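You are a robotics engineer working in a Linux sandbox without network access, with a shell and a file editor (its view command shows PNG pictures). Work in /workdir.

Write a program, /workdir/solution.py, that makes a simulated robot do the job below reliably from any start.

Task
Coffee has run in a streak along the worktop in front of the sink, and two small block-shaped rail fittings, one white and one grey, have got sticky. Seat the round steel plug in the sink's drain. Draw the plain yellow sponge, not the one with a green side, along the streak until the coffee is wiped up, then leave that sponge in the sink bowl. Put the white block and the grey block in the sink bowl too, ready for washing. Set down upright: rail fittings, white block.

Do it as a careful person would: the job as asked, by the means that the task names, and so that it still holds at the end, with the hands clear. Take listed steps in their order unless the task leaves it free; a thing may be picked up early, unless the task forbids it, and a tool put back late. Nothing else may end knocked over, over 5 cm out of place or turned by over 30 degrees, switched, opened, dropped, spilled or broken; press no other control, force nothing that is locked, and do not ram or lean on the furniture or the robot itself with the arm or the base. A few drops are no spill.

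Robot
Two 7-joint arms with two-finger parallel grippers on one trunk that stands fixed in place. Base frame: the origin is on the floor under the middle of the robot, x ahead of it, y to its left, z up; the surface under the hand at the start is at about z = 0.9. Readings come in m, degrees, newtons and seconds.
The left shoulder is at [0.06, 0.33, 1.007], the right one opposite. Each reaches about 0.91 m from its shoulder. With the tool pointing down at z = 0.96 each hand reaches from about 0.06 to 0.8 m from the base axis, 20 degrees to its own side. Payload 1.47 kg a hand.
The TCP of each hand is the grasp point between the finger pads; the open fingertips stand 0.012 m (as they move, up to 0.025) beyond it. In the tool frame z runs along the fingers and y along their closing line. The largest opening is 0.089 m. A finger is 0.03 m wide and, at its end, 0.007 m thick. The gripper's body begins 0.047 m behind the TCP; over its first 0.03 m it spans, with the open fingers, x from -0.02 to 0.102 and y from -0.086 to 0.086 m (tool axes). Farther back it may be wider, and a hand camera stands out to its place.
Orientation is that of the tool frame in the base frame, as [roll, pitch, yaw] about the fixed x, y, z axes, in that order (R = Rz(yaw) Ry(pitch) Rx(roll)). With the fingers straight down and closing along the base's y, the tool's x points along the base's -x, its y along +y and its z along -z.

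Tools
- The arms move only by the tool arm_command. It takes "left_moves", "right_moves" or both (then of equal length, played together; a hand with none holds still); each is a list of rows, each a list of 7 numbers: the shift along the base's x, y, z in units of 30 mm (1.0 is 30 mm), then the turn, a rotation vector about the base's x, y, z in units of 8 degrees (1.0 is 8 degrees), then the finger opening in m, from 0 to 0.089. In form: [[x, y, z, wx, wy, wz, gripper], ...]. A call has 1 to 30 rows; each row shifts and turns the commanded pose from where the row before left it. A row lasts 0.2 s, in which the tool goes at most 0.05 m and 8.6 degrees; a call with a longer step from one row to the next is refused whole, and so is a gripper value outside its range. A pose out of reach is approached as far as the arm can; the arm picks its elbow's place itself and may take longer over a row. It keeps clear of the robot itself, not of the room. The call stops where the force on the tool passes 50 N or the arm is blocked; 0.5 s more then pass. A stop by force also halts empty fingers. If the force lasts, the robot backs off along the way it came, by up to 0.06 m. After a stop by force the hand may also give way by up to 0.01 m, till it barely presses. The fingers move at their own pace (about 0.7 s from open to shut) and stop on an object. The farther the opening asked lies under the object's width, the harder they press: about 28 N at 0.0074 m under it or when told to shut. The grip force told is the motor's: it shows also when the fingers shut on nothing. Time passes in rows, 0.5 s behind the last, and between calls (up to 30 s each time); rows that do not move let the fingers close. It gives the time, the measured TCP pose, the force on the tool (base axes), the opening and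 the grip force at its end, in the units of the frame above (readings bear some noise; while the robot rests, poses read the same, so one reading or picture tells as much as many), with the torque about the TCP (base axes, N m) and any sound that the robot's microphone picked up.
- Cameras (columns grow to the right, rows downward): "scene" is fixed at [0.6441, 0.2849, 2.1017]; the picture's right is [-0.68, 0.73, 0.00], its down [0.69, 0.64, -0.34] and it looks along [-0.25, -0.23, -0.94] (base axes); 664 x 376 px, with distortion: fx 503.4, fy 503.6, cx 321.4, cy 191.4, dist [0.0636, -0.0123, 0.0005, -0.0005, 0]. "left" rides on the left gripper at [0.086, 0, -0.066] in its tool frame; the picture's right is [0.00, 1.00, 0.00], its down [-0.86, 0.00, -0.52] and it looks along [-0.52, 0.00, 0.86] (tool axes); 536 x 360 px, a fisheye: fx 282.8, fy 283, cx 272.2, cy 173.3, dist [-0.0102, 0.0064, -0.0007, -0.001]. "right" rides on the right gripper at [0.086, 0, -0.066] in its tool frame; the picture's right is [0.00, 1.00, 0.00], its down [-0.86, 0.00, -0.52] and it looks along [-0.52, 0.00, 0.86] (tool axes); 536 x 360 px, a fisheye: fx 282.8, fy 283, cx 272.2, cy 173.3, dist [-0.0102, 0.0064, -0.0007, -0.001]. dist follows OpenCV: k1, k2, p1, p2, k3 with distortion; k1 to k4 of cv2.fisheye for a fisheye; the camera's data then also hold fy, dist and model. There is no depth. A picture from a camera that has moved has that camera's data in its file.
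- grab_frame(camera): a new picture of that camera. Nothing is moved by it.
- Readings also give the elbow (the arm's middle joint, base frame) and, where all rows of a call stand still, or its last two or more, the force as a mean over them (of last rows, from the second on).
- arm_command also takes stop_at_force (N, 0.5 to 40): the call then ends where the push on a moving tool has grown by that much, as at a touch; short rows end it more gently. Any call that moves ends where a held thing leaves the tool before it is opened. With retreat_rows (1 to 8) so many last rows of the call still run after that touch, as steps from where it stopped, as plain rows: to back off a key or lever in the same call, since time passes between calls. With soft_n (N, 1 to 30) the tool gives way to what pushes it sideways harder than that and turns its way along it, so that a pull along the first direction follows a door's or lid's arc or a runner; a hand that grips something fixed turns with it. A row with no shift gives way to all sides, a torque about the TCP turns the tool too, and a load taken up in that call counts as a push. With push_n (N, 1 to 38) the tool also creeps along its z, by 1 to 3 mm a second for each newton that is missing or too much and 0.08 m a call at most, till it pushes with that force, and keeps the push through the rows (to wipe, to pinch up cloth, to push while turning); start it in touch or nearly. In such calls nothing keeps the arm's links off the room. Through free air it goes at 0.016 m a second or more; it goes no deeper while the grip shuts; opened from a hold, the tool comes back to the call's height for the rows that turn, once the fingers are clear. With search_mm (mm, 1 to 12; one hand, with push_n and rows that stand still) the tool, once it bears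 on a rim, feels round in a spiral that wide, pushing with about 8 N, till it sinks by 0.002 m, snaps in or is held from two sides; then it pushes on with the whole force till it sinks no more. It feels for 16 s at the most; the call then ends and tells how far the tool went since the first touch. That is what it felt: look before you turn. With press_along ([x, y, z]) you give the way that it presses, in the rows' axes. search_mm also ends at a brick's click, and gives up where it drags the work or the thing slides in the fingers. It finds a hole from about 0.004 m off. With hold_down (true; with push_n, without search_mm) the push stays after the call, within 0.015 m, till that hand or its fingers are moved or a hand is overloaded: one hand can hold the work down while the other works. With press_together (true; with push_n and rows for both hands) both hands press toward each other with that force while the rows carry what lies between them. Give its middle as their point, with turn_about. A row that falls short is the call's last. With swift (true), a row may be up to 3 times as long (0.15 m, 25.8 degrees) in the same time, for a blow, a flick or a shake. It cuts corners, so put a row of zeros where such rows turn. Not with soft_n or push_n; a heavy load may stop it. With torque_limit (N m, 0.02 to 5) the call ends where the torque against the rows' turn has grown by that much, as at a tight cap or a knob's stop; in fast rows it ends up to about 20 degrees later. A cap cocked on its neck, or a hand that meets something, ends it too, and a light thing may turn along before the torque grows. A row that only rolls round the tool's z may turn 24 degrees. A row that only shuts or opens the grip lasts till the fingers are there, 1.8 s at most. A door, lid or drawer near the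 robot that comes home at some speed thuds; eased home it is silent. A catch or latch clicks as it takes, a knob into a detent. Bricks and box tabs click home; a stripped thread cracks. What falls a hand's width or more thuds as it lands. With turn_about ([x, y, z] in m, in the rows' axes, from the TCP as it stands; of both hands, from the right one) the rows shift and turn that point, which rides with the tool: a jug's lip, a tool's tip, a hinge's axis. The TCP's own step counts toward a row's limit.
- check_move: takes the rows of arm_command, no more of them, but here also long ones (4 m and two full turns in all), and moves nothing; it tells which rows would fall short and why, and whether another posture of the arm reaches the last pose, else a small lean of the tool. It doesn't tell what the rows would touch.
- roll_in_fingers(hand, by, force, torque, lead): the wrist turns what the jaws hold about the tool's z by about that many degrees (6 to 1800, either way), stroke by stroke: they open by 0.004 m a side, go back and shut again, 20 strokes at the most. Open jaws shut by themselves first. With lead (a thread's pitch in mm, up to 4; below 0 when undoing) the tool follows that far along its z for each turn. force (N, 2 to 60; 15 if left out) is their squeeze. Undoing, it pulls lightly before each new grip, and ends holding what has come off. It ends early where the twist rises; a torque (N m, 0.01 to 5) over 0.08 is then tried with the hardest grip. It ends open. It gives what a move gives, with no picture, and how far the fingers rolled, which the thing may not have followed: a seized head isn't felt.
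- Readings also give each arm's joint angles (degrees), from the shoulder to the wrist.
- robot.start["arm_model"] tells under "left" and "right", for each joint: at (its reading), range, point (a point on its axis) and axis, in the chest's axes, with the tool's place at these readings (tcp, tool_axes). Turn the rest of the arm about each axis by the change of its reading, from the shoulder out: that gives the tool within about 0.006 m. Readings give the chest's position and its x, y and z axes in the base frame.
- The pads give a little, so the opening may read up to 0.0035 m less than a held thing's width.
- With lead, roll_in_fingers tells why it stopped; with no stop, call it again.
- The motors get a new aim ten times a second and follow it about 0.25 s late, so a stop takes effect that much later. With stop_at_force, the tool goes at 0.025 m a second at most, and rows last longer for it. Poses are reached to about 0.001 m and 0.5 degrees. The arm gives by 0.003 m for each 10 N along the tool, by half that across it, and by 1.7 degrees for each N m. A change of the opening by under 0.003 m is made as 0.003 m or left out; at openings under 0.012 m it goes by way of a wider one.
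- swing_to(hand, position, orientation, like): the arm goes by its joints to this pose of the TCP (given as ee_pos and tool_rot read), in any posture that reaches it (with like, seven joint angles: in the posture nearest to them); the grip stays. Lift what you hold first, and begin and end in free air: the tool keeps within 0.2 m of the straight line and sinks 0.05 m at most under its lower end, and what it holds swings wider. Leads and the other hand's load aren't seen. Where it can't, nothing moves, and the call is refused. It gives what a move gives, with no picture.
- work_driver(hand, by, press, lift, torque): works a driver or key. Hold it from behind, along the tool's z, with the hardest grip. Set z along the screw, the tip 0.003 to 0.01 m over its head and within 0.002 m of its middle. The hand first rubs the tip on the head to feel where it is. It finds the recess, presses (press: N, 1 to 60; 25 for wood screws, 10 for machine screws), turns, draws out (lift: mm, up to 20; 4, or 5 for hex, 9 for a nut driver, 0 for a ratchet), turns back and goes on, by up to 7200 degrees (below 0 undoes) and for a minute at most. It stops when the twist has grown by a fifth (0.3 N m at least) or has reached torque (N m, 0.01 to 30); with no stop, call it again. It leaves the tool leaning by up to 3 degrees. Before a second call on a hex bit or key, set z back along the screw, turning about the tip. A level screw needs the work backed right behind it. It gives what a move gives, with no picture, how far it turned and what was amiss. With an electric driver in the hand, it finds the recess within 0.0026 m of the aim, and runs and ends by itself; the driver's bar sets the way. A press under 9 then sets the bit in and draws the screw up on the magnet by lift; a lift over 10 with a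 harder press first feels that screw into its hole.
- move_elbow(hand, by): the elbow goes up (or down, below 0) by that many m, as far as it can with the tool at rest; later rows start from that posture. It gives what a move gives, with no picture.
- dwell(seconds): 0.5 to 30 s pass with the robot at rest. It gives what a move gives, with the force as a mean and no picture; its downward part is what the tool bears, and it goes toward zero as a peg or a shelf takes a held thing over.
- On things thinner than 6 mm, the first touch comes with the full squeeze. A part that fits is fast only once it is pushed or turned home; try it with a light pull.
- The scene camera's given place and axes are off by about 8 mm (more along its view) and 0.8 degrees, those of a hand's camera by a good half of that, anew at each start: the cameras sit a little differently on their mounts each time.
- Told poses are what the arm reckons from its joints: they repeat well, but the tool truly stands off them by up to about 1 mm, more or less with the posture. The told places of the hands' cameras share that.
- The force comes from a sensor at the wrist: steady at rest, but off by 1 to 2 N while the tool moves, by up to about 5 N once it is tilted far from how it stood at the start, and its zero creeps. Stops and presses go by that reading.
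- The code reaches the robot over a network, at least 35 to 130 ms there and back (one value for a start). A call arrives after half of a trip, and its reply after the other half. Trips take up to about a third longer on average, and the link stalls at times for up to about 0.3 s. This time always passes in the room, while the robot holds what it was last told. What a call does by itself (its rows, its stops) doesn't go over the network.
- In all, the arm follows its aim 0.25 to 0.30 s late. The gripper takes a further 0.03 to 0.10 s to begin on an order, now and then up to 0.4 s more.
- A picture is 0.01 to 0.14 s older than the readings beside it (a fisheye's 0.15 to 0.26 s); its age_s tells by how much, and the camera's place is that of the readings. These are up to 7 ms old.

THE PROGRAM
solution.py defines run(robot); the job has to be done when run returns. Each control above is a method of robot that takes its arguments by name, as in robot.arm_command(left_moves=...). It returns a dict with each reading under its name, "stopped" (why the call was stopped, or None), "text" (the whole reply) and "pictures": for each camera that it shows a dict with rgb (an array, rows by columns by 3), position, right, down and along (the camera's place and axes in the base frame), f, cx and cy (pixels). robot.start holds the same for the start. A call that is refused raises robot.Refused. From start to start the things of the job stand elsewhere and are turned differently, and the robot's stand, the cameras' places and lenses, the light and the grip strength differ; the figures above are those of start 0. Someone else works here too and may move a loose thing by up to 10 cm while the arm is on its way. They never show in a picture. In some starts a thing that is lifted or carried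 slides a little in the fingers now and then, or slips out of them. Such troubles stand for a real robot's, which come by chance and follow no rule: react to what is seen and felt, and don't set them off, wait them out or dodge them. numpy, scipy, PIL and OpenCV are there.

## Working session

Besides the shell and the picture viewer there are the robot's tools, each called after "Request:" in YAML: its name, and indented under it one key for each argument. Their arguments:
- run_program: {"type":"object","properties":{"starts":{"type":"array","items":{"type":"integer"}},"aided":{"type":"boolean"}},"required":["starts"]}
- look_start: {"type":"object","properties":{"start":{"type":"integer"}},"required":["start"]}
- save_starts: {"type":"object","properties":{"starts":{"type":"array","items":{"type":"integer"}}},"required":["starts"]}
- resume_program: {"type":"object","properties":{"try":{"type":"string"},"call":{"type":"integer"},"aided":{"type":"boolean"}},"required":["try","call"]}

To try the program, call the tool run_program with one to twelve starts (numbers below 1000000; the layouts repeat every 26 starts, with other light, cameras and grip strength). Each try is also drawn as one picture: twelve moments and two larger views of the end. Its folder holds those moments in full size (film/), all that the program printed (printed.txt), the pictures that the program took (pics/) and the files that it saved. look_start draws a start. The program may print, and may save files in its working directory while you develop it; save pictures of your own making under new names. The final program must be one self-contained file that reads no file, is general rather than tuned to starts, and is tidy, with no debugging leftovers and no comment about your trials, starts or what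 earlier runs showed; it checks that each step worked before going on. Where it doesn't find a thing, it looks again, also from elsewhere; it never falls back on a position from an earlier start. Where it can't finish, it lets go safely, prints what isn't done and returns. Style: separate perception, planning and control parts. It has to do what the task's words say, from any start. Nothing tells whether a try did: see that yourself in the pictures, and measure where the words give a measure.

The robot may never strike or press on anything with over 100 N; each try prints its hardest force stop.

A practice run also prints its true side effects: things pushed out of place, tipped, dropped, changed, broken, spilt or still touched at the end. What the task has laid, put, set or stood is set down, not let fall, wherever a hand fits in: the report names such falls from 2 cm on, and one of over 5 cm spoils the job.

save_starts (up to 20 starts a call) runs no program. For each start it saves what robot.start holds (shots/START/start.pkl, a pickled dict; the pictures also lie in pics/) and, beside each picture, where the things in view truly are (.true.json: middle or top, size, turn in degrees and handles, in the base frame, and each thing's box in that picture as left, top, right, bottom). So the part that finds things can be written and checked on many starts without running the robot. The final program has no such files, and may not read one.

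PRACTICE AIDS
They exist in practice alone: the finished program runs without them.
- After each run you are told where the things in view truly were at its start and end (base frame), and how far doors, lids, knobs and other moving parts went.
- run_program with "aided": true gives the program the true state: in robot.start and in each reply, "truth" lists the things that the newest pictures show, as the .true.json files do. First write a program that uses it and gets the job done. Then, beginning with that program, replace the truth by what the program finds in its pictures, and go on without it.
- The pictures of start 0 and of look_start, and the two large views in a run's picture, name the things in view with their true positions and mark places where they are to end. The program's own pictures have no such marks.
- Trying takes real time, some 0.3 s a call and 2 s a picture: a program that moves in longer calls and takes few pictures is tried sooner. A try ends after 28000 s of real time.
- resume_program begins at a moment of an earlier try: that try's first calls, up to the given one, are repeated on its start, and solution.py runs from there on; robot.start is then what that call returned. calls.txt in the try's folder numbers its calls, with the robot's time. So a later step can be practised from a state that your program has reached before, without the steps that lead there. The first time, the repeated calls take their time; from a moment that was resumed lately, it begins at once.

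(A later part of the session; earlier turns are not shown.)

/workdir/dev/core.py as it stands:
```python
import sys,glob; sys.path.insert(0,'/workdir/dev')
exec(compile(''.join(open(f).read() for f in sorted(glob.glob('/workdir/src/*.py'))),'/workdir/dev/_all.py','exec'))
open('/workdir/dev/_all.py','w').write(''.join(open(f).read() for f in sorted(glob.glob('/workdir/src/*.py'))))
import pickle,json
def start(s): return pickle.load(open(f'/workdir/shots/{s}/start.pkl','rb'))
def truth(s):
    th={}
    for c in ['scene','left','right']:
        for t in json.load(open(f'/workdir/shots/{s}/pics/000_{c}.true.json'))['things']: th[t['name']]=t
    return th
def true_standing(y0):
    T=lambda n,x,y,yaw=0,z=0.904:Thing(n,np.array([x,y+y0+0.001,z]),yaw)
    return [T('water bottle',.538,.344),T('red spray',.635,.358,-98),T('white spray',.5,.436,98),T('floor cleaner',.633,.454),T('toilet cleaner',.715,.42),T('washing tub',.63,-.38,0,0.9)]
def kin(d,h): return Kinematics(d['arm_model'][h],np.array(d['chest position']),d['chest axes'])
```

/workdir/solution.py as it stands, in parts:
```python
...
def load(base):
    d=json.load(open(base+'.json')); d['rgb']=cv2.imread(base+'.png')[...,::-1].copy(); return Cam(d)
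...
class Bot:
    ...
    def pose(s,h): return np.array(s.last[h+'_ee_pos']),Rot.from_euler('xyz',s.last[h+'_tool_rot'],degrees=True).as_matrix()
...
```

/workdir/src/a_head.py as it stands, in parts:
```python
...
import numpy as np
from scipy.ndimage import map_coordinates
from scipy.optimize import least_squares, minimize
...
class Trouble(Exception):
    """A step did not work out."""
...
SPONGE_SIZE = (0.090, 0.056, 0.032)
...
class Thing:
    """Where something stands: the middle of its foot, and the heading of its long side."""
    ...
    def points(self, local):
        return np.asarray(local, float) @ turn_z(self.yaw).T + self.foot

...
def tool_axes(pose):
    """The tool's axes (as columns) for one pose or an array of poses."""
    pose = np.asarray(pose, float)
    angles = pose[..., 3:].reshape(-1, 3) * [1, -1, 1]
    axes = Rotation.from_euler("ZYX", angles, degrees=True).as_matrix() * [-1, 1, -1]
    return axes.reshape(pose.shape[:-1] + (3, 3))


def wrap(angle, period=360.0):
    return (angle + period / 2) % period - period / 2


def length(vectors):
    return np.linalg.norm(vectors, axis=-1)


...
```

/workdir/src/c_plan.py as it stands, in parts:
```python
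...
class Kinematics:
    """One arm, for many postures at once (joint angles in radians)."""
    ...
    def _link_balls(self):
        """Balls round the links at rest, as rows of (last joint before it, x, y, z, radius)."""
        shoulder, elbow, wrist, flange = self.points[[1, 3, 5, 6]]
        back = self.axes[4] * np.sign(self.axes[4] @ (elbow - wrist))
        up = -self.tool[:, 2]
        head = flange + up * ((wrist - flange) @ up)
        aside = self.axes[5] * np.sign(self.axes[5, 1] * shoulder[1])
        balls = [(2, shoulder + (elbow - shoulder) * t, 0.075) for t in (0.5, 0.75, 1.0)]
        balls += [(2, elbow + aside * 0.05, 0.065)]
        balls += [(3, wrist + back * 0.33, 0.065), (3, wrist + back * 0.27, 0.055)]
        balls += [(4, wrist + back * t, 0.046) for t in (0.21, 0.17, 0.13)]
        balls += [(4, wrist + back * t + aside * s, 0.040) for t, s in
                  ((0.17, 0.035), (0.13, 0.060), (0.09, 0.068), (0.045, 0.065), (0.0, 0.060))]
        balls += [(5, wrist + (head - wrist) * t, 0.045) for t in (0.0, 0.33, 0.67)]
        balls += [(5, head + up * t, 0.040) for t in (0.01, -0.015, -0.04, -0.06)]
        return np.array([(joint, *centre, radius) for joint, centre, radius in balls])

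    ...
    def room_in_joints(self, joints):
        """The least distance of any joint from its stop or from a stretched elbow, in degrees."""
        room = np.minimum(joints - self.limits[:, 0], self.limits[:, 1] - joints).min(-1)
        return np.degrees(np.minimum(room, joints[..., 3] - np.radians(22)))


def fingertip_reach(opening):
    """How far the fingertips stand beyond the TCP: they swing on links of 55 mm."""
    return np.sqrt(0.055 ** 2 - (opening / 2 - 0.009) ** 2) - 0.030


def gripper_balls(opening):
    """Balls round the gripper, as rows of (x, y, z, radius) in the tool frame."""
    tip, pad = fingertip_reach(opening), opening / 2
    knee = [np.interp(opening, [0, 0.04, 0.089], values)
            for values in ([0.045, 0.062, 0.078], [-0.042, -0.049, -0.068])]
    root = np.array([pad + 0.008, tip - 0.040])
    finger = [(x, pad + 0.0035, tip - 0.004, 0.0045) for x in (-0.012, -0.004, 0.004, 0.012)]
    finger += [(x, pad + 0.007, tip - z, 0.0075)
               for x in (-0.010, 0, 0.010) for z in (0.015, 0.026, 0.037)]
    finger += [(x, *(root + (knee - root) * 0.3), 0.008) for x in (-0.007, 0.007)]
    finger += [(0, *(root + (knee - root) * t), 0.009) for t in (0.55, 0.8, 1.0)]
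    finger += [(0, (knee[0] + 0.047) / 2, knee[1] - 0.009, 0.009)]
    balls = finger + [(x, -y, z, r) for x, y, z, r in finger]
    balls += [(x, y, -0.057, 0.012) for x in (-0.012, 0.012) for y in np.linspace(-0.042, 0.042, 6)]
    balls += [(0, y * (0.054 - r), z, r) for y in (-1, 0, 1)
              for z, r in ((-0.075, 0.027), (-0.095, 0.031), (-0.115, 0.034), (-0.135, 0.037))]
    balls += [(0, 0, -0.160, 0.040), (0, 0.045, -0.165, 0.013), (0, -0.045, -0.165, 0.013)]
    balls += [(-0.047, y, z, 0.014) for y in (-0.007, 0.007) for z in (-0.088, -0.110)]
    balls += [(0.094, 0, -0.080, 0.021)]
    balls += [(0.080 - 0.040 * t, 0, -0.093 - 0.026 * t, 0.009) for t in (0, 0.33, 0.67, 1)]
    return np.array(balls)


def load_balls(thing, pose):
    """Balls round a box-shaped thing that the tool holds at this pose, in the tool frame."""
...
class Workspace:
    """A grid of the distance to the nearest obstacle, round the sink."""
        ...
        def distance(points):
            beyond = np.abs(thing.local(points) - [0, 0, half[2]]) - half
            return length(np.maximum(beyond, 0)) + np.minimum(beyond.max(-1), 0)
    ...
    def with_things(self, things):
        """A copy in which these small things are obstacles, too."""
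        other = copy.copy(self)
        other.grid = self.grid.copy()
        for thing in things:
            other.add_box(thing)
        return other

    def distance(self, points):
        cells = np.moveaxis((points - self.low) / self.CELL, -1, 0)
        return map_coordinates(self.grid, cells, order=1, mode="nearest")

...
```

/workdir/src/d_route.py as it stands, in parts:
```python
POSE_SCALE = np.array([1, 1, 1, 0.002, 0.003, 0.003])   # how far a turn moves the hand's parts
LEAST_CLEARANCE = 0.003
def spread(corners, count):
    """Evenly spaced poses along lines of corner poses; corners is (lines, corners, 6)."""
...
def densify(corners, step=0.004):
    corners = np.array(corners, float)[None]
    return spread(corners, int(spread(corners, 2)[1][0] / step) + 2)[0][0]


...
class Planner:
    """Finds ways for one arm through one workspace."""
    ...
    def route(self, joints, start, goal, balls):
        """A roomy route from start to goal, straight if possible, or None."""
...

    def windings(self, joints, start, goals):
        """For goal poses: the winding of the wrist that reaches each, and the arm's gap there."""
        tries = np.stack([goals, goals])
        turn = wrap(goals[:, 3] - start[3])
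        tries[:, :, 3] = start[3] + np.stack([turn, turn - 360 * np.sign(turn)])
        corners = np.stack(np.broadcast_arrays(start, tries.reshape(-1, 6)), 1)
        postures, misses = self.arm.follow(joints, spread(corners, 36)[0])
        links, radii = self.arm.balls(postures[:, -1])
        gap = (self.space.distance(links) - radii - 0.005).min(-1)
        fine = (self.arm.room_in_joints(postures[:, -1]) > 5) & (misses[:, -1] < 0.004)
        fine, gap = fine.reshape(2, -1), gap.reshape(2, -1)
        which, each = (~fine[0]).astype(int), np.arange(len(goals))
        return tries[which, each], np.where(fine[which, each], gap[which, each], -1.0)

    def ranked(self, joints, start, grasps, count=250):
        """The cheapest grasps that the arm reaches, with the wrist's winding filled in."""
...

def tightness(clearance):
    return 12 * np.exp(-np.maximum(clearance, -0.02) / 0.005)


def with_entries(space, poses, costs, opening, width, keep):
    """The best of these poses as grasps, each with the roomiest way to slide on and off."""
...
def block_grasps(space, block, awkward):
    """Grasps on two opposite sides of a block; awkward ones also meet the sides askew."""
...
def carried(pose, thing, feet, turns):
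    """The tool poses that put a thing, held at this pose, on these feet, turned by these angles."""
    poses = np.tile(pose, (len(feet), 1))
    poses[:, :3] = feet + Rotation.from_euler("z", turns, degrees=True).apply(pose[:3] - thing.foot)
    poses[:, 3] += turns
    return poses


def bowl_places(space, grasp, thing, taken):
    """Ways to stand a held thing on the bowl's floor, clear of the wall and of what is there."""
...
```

```bash
cd /workdir; python3 - <<'E'
p='src/c_plan.py';s=open(p).read()
s=s.replace('''        balls += [(5, head + up * t, 0.040) for t in (0.01, -0.015, -0.04, -0.06)]
''','')
s=s.replace('''    balls += [(0, 0, -0.160, 0.040), (0, 0.045, -0.165, 0.013), (0, -0.045, -0.165, 0.013)]
''','''    balls += [(0, 0, z, 0.041) for z in (-0.160, -0.185, -0.210, -0.235, -0.258)]
    balls += [(0, y, -0.165, 0.013) for y in (-0.045, 0.045)]
''')
open(p,'w').write(s)
p='src/d_route.py';s=open(p).read()
a=s.index('    def windings(');b=s.index('def tightness')
s=s[:a]+'''    def ranked(self, joints, start, grasps, count=200):
        """The cheapest grasps that the arm reaches, with the wrist's winding filled in."""
        unlike = {}
        for grasp in sorted(grasps, key=lambda g: g.cost):
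            unlike.setdefault(tuple(np.round(grasp.pose / [0.04, 0.04, 1, 5, 12, 8])), grasp)
        tries = []
        for grasp in list(unlike.values())[:count]:
            turn = wrap(grasp.pose[3] - start[3])
            for winding in (turn, turn - 360 * np.sign(turn)):
                shift = np.array([0, 0, 0, start[3] + winding - grasp.pose[3], 0, 0])
                tries.append(replace(grasp, pose=grasp.pose + shift, entry=grasp.entry + shift))
        if not tries:
            return []
        there = spread(np.array([[start, g.entry] for g in tries]), 32)[0]
        onto = spread(np.array([[g.entry, g.pose] for g in tries]), 4)[0]
        postures, misses = (a[:, -4:] for a in self.arm.follow(joints, np.concatenate([there, onto], 1)))
        links, radii = self.arm.balls(postures)
        gaps = (self.space.distance(links) - radii - 0.005).min((1, 2))
        fine = (self.arm.room_in_joints(postures).min(1) > 6) & (misses[:, 0] < 0.004)
        reached = [replace(g, cost=g.cost + tightness(gap) + abs(g.pose[3] - start[3]) / 500)
                   for g, gap, ok in zip(tries, gaps, fine) if ok and gap > LEAST_CLEARANCE]
        return sorted(reached, key=lambda g: g.cost)


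'''+s[b:]
open(p,'w').write(s)
E
cat > src/b_see.py <<'E'

# ======================================================================================
# Perception
# ======================================================================================

class View:
    """A picture together with the camera that took it."""

    def __init__(self, picture, camera, tool=None, opening=0.0):
        self.camera = camera
        self.rgb = np.ascontiguousarray(picture["rgb"])
        self.grey = cv2.cvtColor(self.rgb, cv2.COLOR_RGB2GRAY).astype(np.float32)
        self.focal = np.array([picture["f"], picture.get("fy", picture["f"])])
        self.centre = np.array([picture["cx"], picture["cy"]])
        self.dist = np.array(picture["dist"], float)
        self.fisheye = picture["model"] == "fisheye"
        axes = np.array([picture["right"], picture["down"], picture["along"]]).T
        self.told = np.array(picture["position"], float), Rotation.from_matrix(axes).as_matrix()
        self.tool, self.opening = tool, opening
        self.set_mount(np.zeros(6))

    def set_mount(self, error):
        """Allow for the camera's mounting error: a shift and a turn (radians) in its own axes."""
        position, axes = self.told
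        self.position = position + axes @ error[:3]
        self.axes = axes @ Rotation.from_rotvec(error[3:]).as_matrix()

    def project(self, points):
        local = (np.asarray(points, float) - self.position) @ self.axes
        k = self.dist
        if self.fisheye:
            off_axis = np.hypot(local[..., 0], local[..., 1]) + 1e-12
            angle = np.minimum(np.arctan2(off_axis, local[..., 2]), 1.6)
            bent = angle * np.polyval([k[3], k[2], k[1], k[0], 1], angle ** 2)
            flat = local[..., :2] * (bent / off_axis)[..., None]
        else:
            flat = local[..., :2] / np.maximum(local[..., 2:], 1e-3)
            spread_squared = np.minimum((flat ** 2).sum(-1, keepdims=True), 2.0)
            flat = flat * np.polyval([k[4], k[1], k[0], 1], spread_squared)
        return flat * self.focal + self.centre

    def read(self, image, points):
        """The values of an image of this view at the places of these points."""
        pixels = self.project(points).astype(np.float32)
        rows = pixels.reshape(-1, 1, 2) if pixels.ndim < 3 else pixels.reshape(-1, pixels.shape[-2], 2)
        values = [cv2.remap(image, rows[i:i + 30000], None, cv2.INTER_LINEAR)
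                  for i in range(0, len(rows), 30000)]
        return np.concatenate(values).reshape(pixels.shape[:-1] + image.shape[2:])

E
cat > src/e_control.py <<'E'

# ======================================================================================
# Control
# ======================================================================================

OPEN = 0.089


class Dropped(Trouble):
    """The hand no longer holds its load."""


class Hand:
    """Moves one arm and keeps track of its readings."""

    def __init__(self, robot, name):
        self.robot, self.name = robot, name
        start = robot.start
        self.arm = Kinematics(start["arm_model"][name], np.array(start["chest position"]),
                              start["chest axes"])
        self.pose = np.zeros(6)
        self.grip = OPEN
        self.load = None            # balls round what the fingers hold
        self._note(start)

    def _note(self, reply, expected_yaw=None):
        self.reply = reply
        turn = Rotation.from_euler("xyz", reply[f"{self.name}_tool_rot"], degrees=True)
        angles = Rotation.from_matrix(turn.as_matrix() * [-1, 1, -1]).as_euler("ZYX", degrees=True)
        near = self.pose[3] if expected_yaw is None else expected_yaw
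        self.pose = np.array([*reply[f"{self.name}_ee_pos"], near + wrap(angles[0] - near),
                              -angles[1], angles[2]])
        self.joints = np.radians(reply[f"{self.name}_joint angles"])
        self.opening = reply[f"{self.name}_opening"]
        self.force = np.array(reply[f"{self.name}_force"])

    def balls(self):
        balls = gripper_balls(self.opening)
        return balls if self.load is None else np.vstack([balls, self.load])

    def step_through(self, poses, **options):
        """Go through these poses, one to a row. Tells why the arm stopped early, if it did."""
        poses = np.vstack([self.pose, poses])
        turns = Rotation.from_matrix(tool_axes(poses))
        rows = np.column_stack([np.diff(poses[:, :3], axis=0) / 0.030,
                                (turns[1:] * turns[:-1].inv()).as_rotvec(degrees=True) / 8,
                                np.full(len(poses) - 1, self.grip)])
        for first in range(0, len(rows), 30):
            part = rows[first:first + 30]
            reply = self.robot.arm_command(**{f"{self.name}_moves": part.tolist()}, **options)
            self._note(reply, poses[first:first + len(part) + 1, 3][[0, -1]].mean())
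            if reply["stopped"]:
                return reply["stopped"]
        return None

    def slide_to(self, pose, step=0.010, **options):
        return self.step_through(densify([self.pose, pose], step)[1:], **options)

    def follow(self, route):
        """Go along a planned route, the slower the tighter it is."""
        room = minimum_filter1d(route.clearance, 15, mode="nearest")[1:]
        steps = np.diff(route.poses, axis=0)
        rows = np.maximum(length(steps * POSE_SCALE) / np.clip(1.3 * room, 0.006, 0.036),
                          np.abs(steps[:, 3:]).sum(1) / 7.5)
        clock = np.concatenate([[0], np.cumsum(rows + 1e-9)])
        ticks = np.linspace(0, clock[-1], int(clock[-1]) + 2)[1:]
        stopped = self.step_through(np.column_stack([np.interp(ticks, clock, column)
                                                     for column in route.poses.T]))
        if stopped:
            raise Trouble(f"the {self.name} arm was stopped on its way: {stopped}")
        if length((self.pose - route.poses[-1]) * POSE_SCALE) > 0.012:
            raise Trouble(f"the {self.name} arm fell short of its goal")

    def set_grip(self, opening):
        self.grip = float(np.clip(opening, 0, OPEN))
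        self.step_through([self.pose])

    def look(self):
        self._note(self.robot.dwell(seconds=0.5))
        picture = self.robot.grab_frame(camera=self.name)["pictures"][self.name]
        return View(picture, self.name, self.pose, self.opening)

E
sed -i 's/import map_coordinates/import map_coordinates, minimum_filter1d/' src/a_head.py
cat > dev/e1.py <<'E'
LEFT_SURVEY=[(-0.10,0.38,0.47,-15,0,0),(-0.10,0.22,0.46,0,0,0),(0.03,0.22,0.47,0,8,0),(-0.02,0.04,0.37,45,10,0),(-0.02,0,0.20,90,0,0),(0,0,0.11,0,20,0)]
RIGHT_SURVEY=[(-0.02,-0.02,0.15,-80,0,0),(-0.02,-0.04,0.22,0,15,0),(-0.10,-0.22,0.37,0,-10,0)]
def true_standing(y0):
    T=lambda n,x,y,yaw=0,z=0.904:Thing(n,np.array([x,y+y0+0.001,z]),yaw)
    return [T('water bottle',.538,.344),T('red spray',.635,.358,-98),T('white spray',.5,.436,98),T('floor cleaner',.633,.454),T('toilet cleaner',.715,.42),T('washing tub',.63,-.38,0,0.9)]
class Spy:
    def __init__(s,r): s.r=r;s.start=r.start;s.truth={};s.note(r.start)
    def note(s,rep):
        t=rep.get('truth',[])
        if isinstance(t,dict): t=t.get('things',sum([v if isinstance(v,list) else v['things'] for v in t.values()],[]))
        for x in t: s.truth[x['name']]=x
    def __getattr__(s,n):
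        def f(**k):
            rep=getattr(s.r,n)(**k);s.note(rep)
            if rep['stopped']: print('  STOP',rep['stopped'])
            return rep
        return f
def run(robot):
    robot=Spy(robot);T=robot.truth
    L,R=Hand(robot,'left'),Hand(robot,'right')
    dr=np.array(T['sink drain']['top']);W=Workspace(dr,true_standing(dr[1]));D=np.r_[dr,0,0,0]
    def go(h,goal,S=W):
        r=Planner(h.arm,S).route(h.joints,h.pose,np.array(goal,float),h.balls())
        h.follow(r);d=np.degrees(abs(h.joints-r.joints)).max()
        if d>4: print('  joint diff %.0f'%d,np.round(np.degrees(h.joints)))
    def thing(n):
        t=T[n]
        if 'corners' in t:
            c=np.array(t['corners']);e=c[0]-c[1];return Thing(n,np.r_[t['centre'][:2],.9],np.degrees(np.arctan2(e[1],e[0])),SPONGE_SIZE)
        return Thing(n,np.r_[t['centre'][:2],t['foot_top_z'][0]],t['yaw'],tuple(t['size']))
    def pick(h,n,S,gr,sq):
        b=thing(n);P=Planner(h.arm,S);G=P.ranked(h.joints,h.pose,gr(S,b));g=G[0];print(n,np.round(g.pose,3),round(g.cost,1))
        h.set_grip(g.opening);go(h,g.entry,S.with_things([b]));h.look()
        b2=thing(n);print('  moved',np.round(b2.foot-b.foot,3))
        if length(b2.foot-b.foot)>0.004: return pick(h,n,S,gr,sq)
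        h.slide_to(g.pose,stop_at_force=8);h.set_grip(sq);print('  closed',h.opening,h.force,h.reply[h.name+'_finger_force'])
        h.load=load_balls(b,g.pose);h.slide_to(g.pose+[0,0,.008,0,0,0]);h.slide_to(g.entry);h.look();print('  lifted',h.opening,h.force)
        return b,g
    def put(h,b,g,pl,S):
        go(h,pl.pose+[0,0,.025,0,0,0],S);h.look();print('  above',h.opening)
        h.slide_to(pl.pose-[0,0,.008,0,0,0],step=0.003,stop_at_force=4);print('  touch dz %.4f'%(h.pose[2]-pl.pose[2]),h.force)
        h.set_grip(g.opening);h.load=None;h.slide_to(pl.entry);h.look();print('  put',T[b.name])
        return thing(b.name)
    parkL,parkR=[.3,.4,1.22,0,0,0],[.3,-.45,1.15,0,0,0]
    go(L,parkL)
    for v in RIGHT_SURVEY: go(R,D+v);R.look()
    go(R,parkR)
    for v in LEFT_SURVEY: go(L,D+v);L.look()
    blocks=[thing('rail bracket'),thing('rail end block')];S=W.with_things(blocks)
    b,g=pick(L,'sink plug',S,knob_grasps,0)
    turns=np.arange(-180,180,15.);poses=carried(g.pose,b,np.tile(dr,(len(turns),1)),turns)
    pl=Planner(L.arm,S).ranked(L.joints,L.pose,with_entries(S,poses,0*turns,g.opening,g.width,24))[0]
    plug=put(L,b,g,pl,S);go(L,parkL,S)
    def sponge_grasps(S,b):
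        poses=np.array([[*b.foot[:2],b.foot[2]+0.010+fingertip_reach(0.045),b.yaw+k,0,0] for k in(0,180)])
        return with_entries(S,poses,np.zeros(2),0.08,0.045,2)
    b,g=pick(R,'yellow sponge',S,sponge_grasps,0.040)
    def over(y): return carried(g.pose,b,np.array([[dr[0]-0.263,y,.9]]),np.array([wrap(-90-b.yaw,180)-(180 if wrap(-90-b.yaw,180)>0 else 0)]))[0]
    lookp=[0.30,dr[1]-0.13,1.08,0,-15,0]
    go(R,lookp);R.look()
    for rep in range(2):
        a,e=over(dr[1]-0.175),over(dr[1]-0.04)
        go(R,a+[0,0,.03,0,0,0]);R.slide_to(a-[0,0,.01,0,0,0],step=0.003,stop_at_force=3);print('  touch dz %.4f'%(R.pose[2]-a[2]),R.force,R.opening)
        e[2]=R.pose[2];R.slide_to(e,step=0.012,push_n=6);print('  wiped dz %.4f'%(R.pose[2]-a[2]),R.force,R.opening,R.reply['text'][-200:] if rep==0 else '')
        R.slide_to(R.pose+[0,0,.05,0,0,0]);go(R,lookp);R.look();print(T['yellow sponge'])
    pl=Planner(R.arm,S).ranked(R.joints,R.pose,[replace(x,cost=x.cost+20*(x.pose[1]-dr[1])) for x in bowl_places(S,g,b,[plug])])[0];print(pl)
    taken=[plug,put(R,b,g,pl,S)];go(R,parkR)
    for i,n in enumerate(('rail bracket','rail end block')):
        S=W.with_things(taken+blocks[i+1:]);go(L,D+LEFT_SURVEY[1],S.with_things(blocks));L.look()
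        b,g=pick(L,n,S,lambda S,b:block_grasps(S,b,True),0.025)
        pl=Planner(L.arm,S).ranked(L.joints,L.pose,bowl_places(S,g,b,taken))[0]
        taken.append(put(L,b,g,pl,S))
    go(L,D+LEFT_SURVEY[1],W.with_things(taken));L.look()
E
cat src/*.py dev/e1.py > solution.py; export OMP_NUM_THREADS=1; python3 dev/t.py 6 13 17 21 25 | grep -v bra
```

```text
6 end 0 cost 5.9 [292.  -5.   5.] skew -14 op 0.077 clr [11, 6] 7 11 place [-0.08  0.06] 127 1.4 t 0.9 2.2
13 end 0 cost 2.2 [28. 40.  0.] skew 7 op 0.077 clr [29, 16] 13 29 place [-0.09 -0.01] 223 1.4 t 1.1 1.3
17 end 0 cost 2.3 [96. 20. -5.] skew -7 op 0.079 clr [21, 14] 14 21 place [-0.09 -0.  ] 171 1.3 t 1.0 1.2
21 end 0 cost 9.9 [23. 45.  0.] skew 0 op 0.060 clr [8, 4] 7 14 place [-0.1  0. ] 218 2.7 t 0.8 1.3
25 end 0 cost 11.1 [43. 10.  5.] skew -14 op 0.065 clr [11, 4] 12 14 place [ 0.09 -0.01] 43 0.9 t 0.7 2.3
```

Request:
run_program:
  starts: [0]
  aided: true

```text
start 0: the program crashed; ended at 17 s after 11 calls; force stops 0; side effects: none; picture: runs/006_start0/film.png
truly, at the start (base frame, m): sink plug middle [0.324, 0.158, 0.912], turned -88.0 degrees; sink drain top [0.485, -0.051, 0.754], turned -90.0 degrees; yellow sponge middle [0.44, -0.34, 0.916]; sink bowl top [0.485, -0.051, 0.754], turned -90.0 degrees; rail bracket middle [0.431, 0.175, 0.926], turned -166.0 degrees; rail end block middle [0.599, 0.169, 0.927], turned 54.0 degrees; lid middle [0.538, 0.294, 1.153], turned -76.0 degrees; ironing water bottle middle [0.538, 0.294, 1.031], turned -76.0 degrees; nail brush middle [0.26, -0.34, 0.917], turned -75.0 degrees; white edging strip middle [0.288, 0.267, 0.906], turned -75.0 degrees; degreaser spray trigger middle [0.631, 0.277, 1.099], turned to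 -0.0 degrees (shut 0.0, open 24.0); white edging strip middle [0.335, 0.308, 0.906], turned -66.0 degrees; limescale spray trigger middle [0.495, 0.422, 1.129], turned to -0.0 degrees (shut 0.0, open 24.0); limescale spray middle [0.5, 0.386, 1.036], turned -82.0 degrees; sink tap lever middle [0.668, 0.101, 0.992], turned to -0.0 degrees (shut 0.0, open 60.0); white edging strip middle [0.366, 0.371, 0.906], turned -66.0 degrees
truly, at the end (base frame, m): sink plug middle [0.324, 0.158, 0.912], turned -88.0 degrees; sink drain top [0.485, -0.051, 0.754], turned -90.0 degrees; yellow sponge middle [0.44, -0.34, 0.916]; sink bowl top [0.485, -0.051, 0.754], turned -90.0 degrees; rail bracket middle [0.431, 0.175, 0.926], turned -166.0 degrees; rail end block middle [0.599, 0.169, 0.927], turned 54.0 degrees; limescale spray trigger middle [0.495, 0.422, 1.129], turned to -0.0 degrees (shut 0.0, open 24.0); sponge middle [0.3, -0.55, 0.916]; nail brush middle [0.26, -0.34, 0.917], turned -75.0 degrees; lid middle [0.538, 0.294, 1.153], turned -76.0 degrees; limescale spray middle [0.5, 0.386, 1.036], turned -82.0 degrees; white edging strip middle [0.366, 0.371, 0.906], turned -66.0 degrees; white edging strip middle [0.335, 0.308, 0.906], turned -66.0 degrees; ironing water bottle middle [0.538, 0.294, 1.031], turned -76.0 degrees; white edging strip middle [0.288, 0.267, 0.906], turned -75.0 degrees; tap aerator middle [0.31, -0.7, 0.908], turned -90.0 degrees
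truly, parts that move: degreaser spray trigger turns from 0 (shut) to 24 (open) degrees: -0 at the start, -0 to -0 on the way, -0 at the end; limescale spray trigger turns from 0 (shut) to 24 (open) degrees: -0 at the start, -0 to -0 on the way, -0 at the end; sink tap lever turns from 0 (shut) to 60 (open) degrees: -0 at the start, -0 to -0 on the way, -0 at the end; crank washer crank turns from 0 (shut) to 360 (open) degrees: 0 at the start, 0 to 0 on the way, 0 at the end
  joint diff 13 [  51.  -58.  -34.  116.  -31.  113. -162.]
Traceback (most recent call last):
  File "solution.py", line 726, in run
    for v in LEFT_SURVEY: go(L,D+v);L.look()
                          ~~^^^^^^^
  File "solution.py", line 702, in go
    h.follow(r);d=np.degrees(abs(h.joints-r.joints)).max()
    ~~~~~~~~^^^
  File "solution.py", line 657, in follow
    room = minimum_filter1d(route.clearance, 15, mode="nearest")[1:]
                            ^^^^^^^^^^^^^^^
AttributeError: 'NoneType' object has no attribute 'clearance'
```

```bash
cd /workdir; ls -la . src dev runs; wc -l src/*.py dev/*.py
```

```text
.:
total 72
drwxr-xr-x  8 agent agent  4096 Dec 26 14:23 .
drwxr-xr-x 22 root  root   4096 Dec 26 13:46 ..
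drwxr-xr-x  2 agent agent  4096 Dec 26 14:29 dev
drwxr-xr-x  2 agent agent  4096 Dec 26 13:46 pics
drwxr-xr-x  6 agent agent  4096 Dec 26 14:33 runs
drwxr-xr-x 28 agent agent  4096 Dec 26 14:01 shots
-rw-r--r--  1 agent agent 37118 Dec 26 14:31 solution.py
drwxr-xr-x  2 agent agent  4096 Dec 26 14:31 src
drwxr-xr-x  3 agent agent  4096 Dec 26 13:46 start0

dev:
total 5208
drwxr-xr-x 2 agent agent    4096 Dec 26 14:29 .
drwxr-xr-x 8 agent agent    4096 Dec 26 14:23 ..
-rw-r--r-- 1 agent agent   32322 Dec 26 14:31 _all.py
-rw-r--r-- 1 agent agent    2054 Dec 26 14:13 cal.py
-rw-r--r-- 1 agent agent     940 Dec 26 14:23 core.py
-rw-r--r-- 1 agent agent    4796 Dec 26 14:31 e1.py
-rw-r--r-- 1 agent agent    1897 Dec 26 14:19 kin.py
-rw-r--r-- 1 agent agent    3386 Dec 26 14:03 lib.py
-rw-r--r-- 1 agent agent     176 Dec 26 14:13 m004.npy
-rw-r--r-- 1 agent agent  462646 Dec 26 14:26 m1.png
-rw-r--r-- 1 agent agent 1634092 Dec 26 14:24 m2.png
-rw-r--r-- 1 agent agent 3140391 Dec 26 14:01 m3.png
-rw-r--r-- 1 agent agent     660 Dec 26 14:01 mont.py
-rw-r--r-- 1 agent agent     548 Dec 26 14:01 summ.py
-rw-r--r-- 1 agent agent     614 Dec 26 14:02 summ2.py
-rw-r--r-- 1 agent agent    2212 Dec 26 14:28 t.py
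-rw-r--r-- 1 agent agent     786 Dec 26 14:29 t2.py
-rw-r--r-- 1 agent agent    1057 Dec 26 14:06 viz.py

runs:
total 24
drwxr-xr-x 6 agent agent 4096 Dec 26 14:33 .
drwxr-xr-x 8 agent agent 4096 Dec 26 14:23 ..
drwxr-xr-x 4 agent agent 4096 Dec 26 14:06 003_start25
drwxr-xr-x 4 agent agent 4096 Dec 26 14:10 004_start25
drwxr-xr-x 4 agent agent 4096 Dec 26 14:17 005_start25
drwxr-xr-x 4 agent agent 4096 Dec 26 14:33 006_start0

src:
total 48
drwxr-xr-x 2 agent agent  4096 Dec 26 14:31 .
drwxr-xr-x 8 agent agent  4096 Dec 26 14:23 ..
-rw-r--r-- 1 agent agent  4742 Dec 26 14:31 a_head.py
-rw-r--r-- 1 agent agent  2517 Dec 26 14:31 b_see.py
-rw-r--r-- 1 agent agent 11115 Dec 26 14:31 c_plan.py
-rw-r--r-- 1 agent agent 10162 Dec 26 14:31 d_route.py
-rw-r--r-- 1 agent agent  3786 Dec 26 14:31 e_control.py
  127 src/a_head.py
   49 src/b_see.py
  216 src/c_plan.py
  204 src/d_route.py
   82 src/e_control.py
  678 dev/_all.py
   36 dev/cal.py
   14 dev/core.py
   73 dev/e1.py
   36 dev/kin.py
   60 dev/lib.py
   13 dev/mont.py
   10 dev/summ.py
   13 dev/summ2.py
   31 dev/t.py
   12 dev/t2.py
   16 dev/viz.py
 1670 total
```

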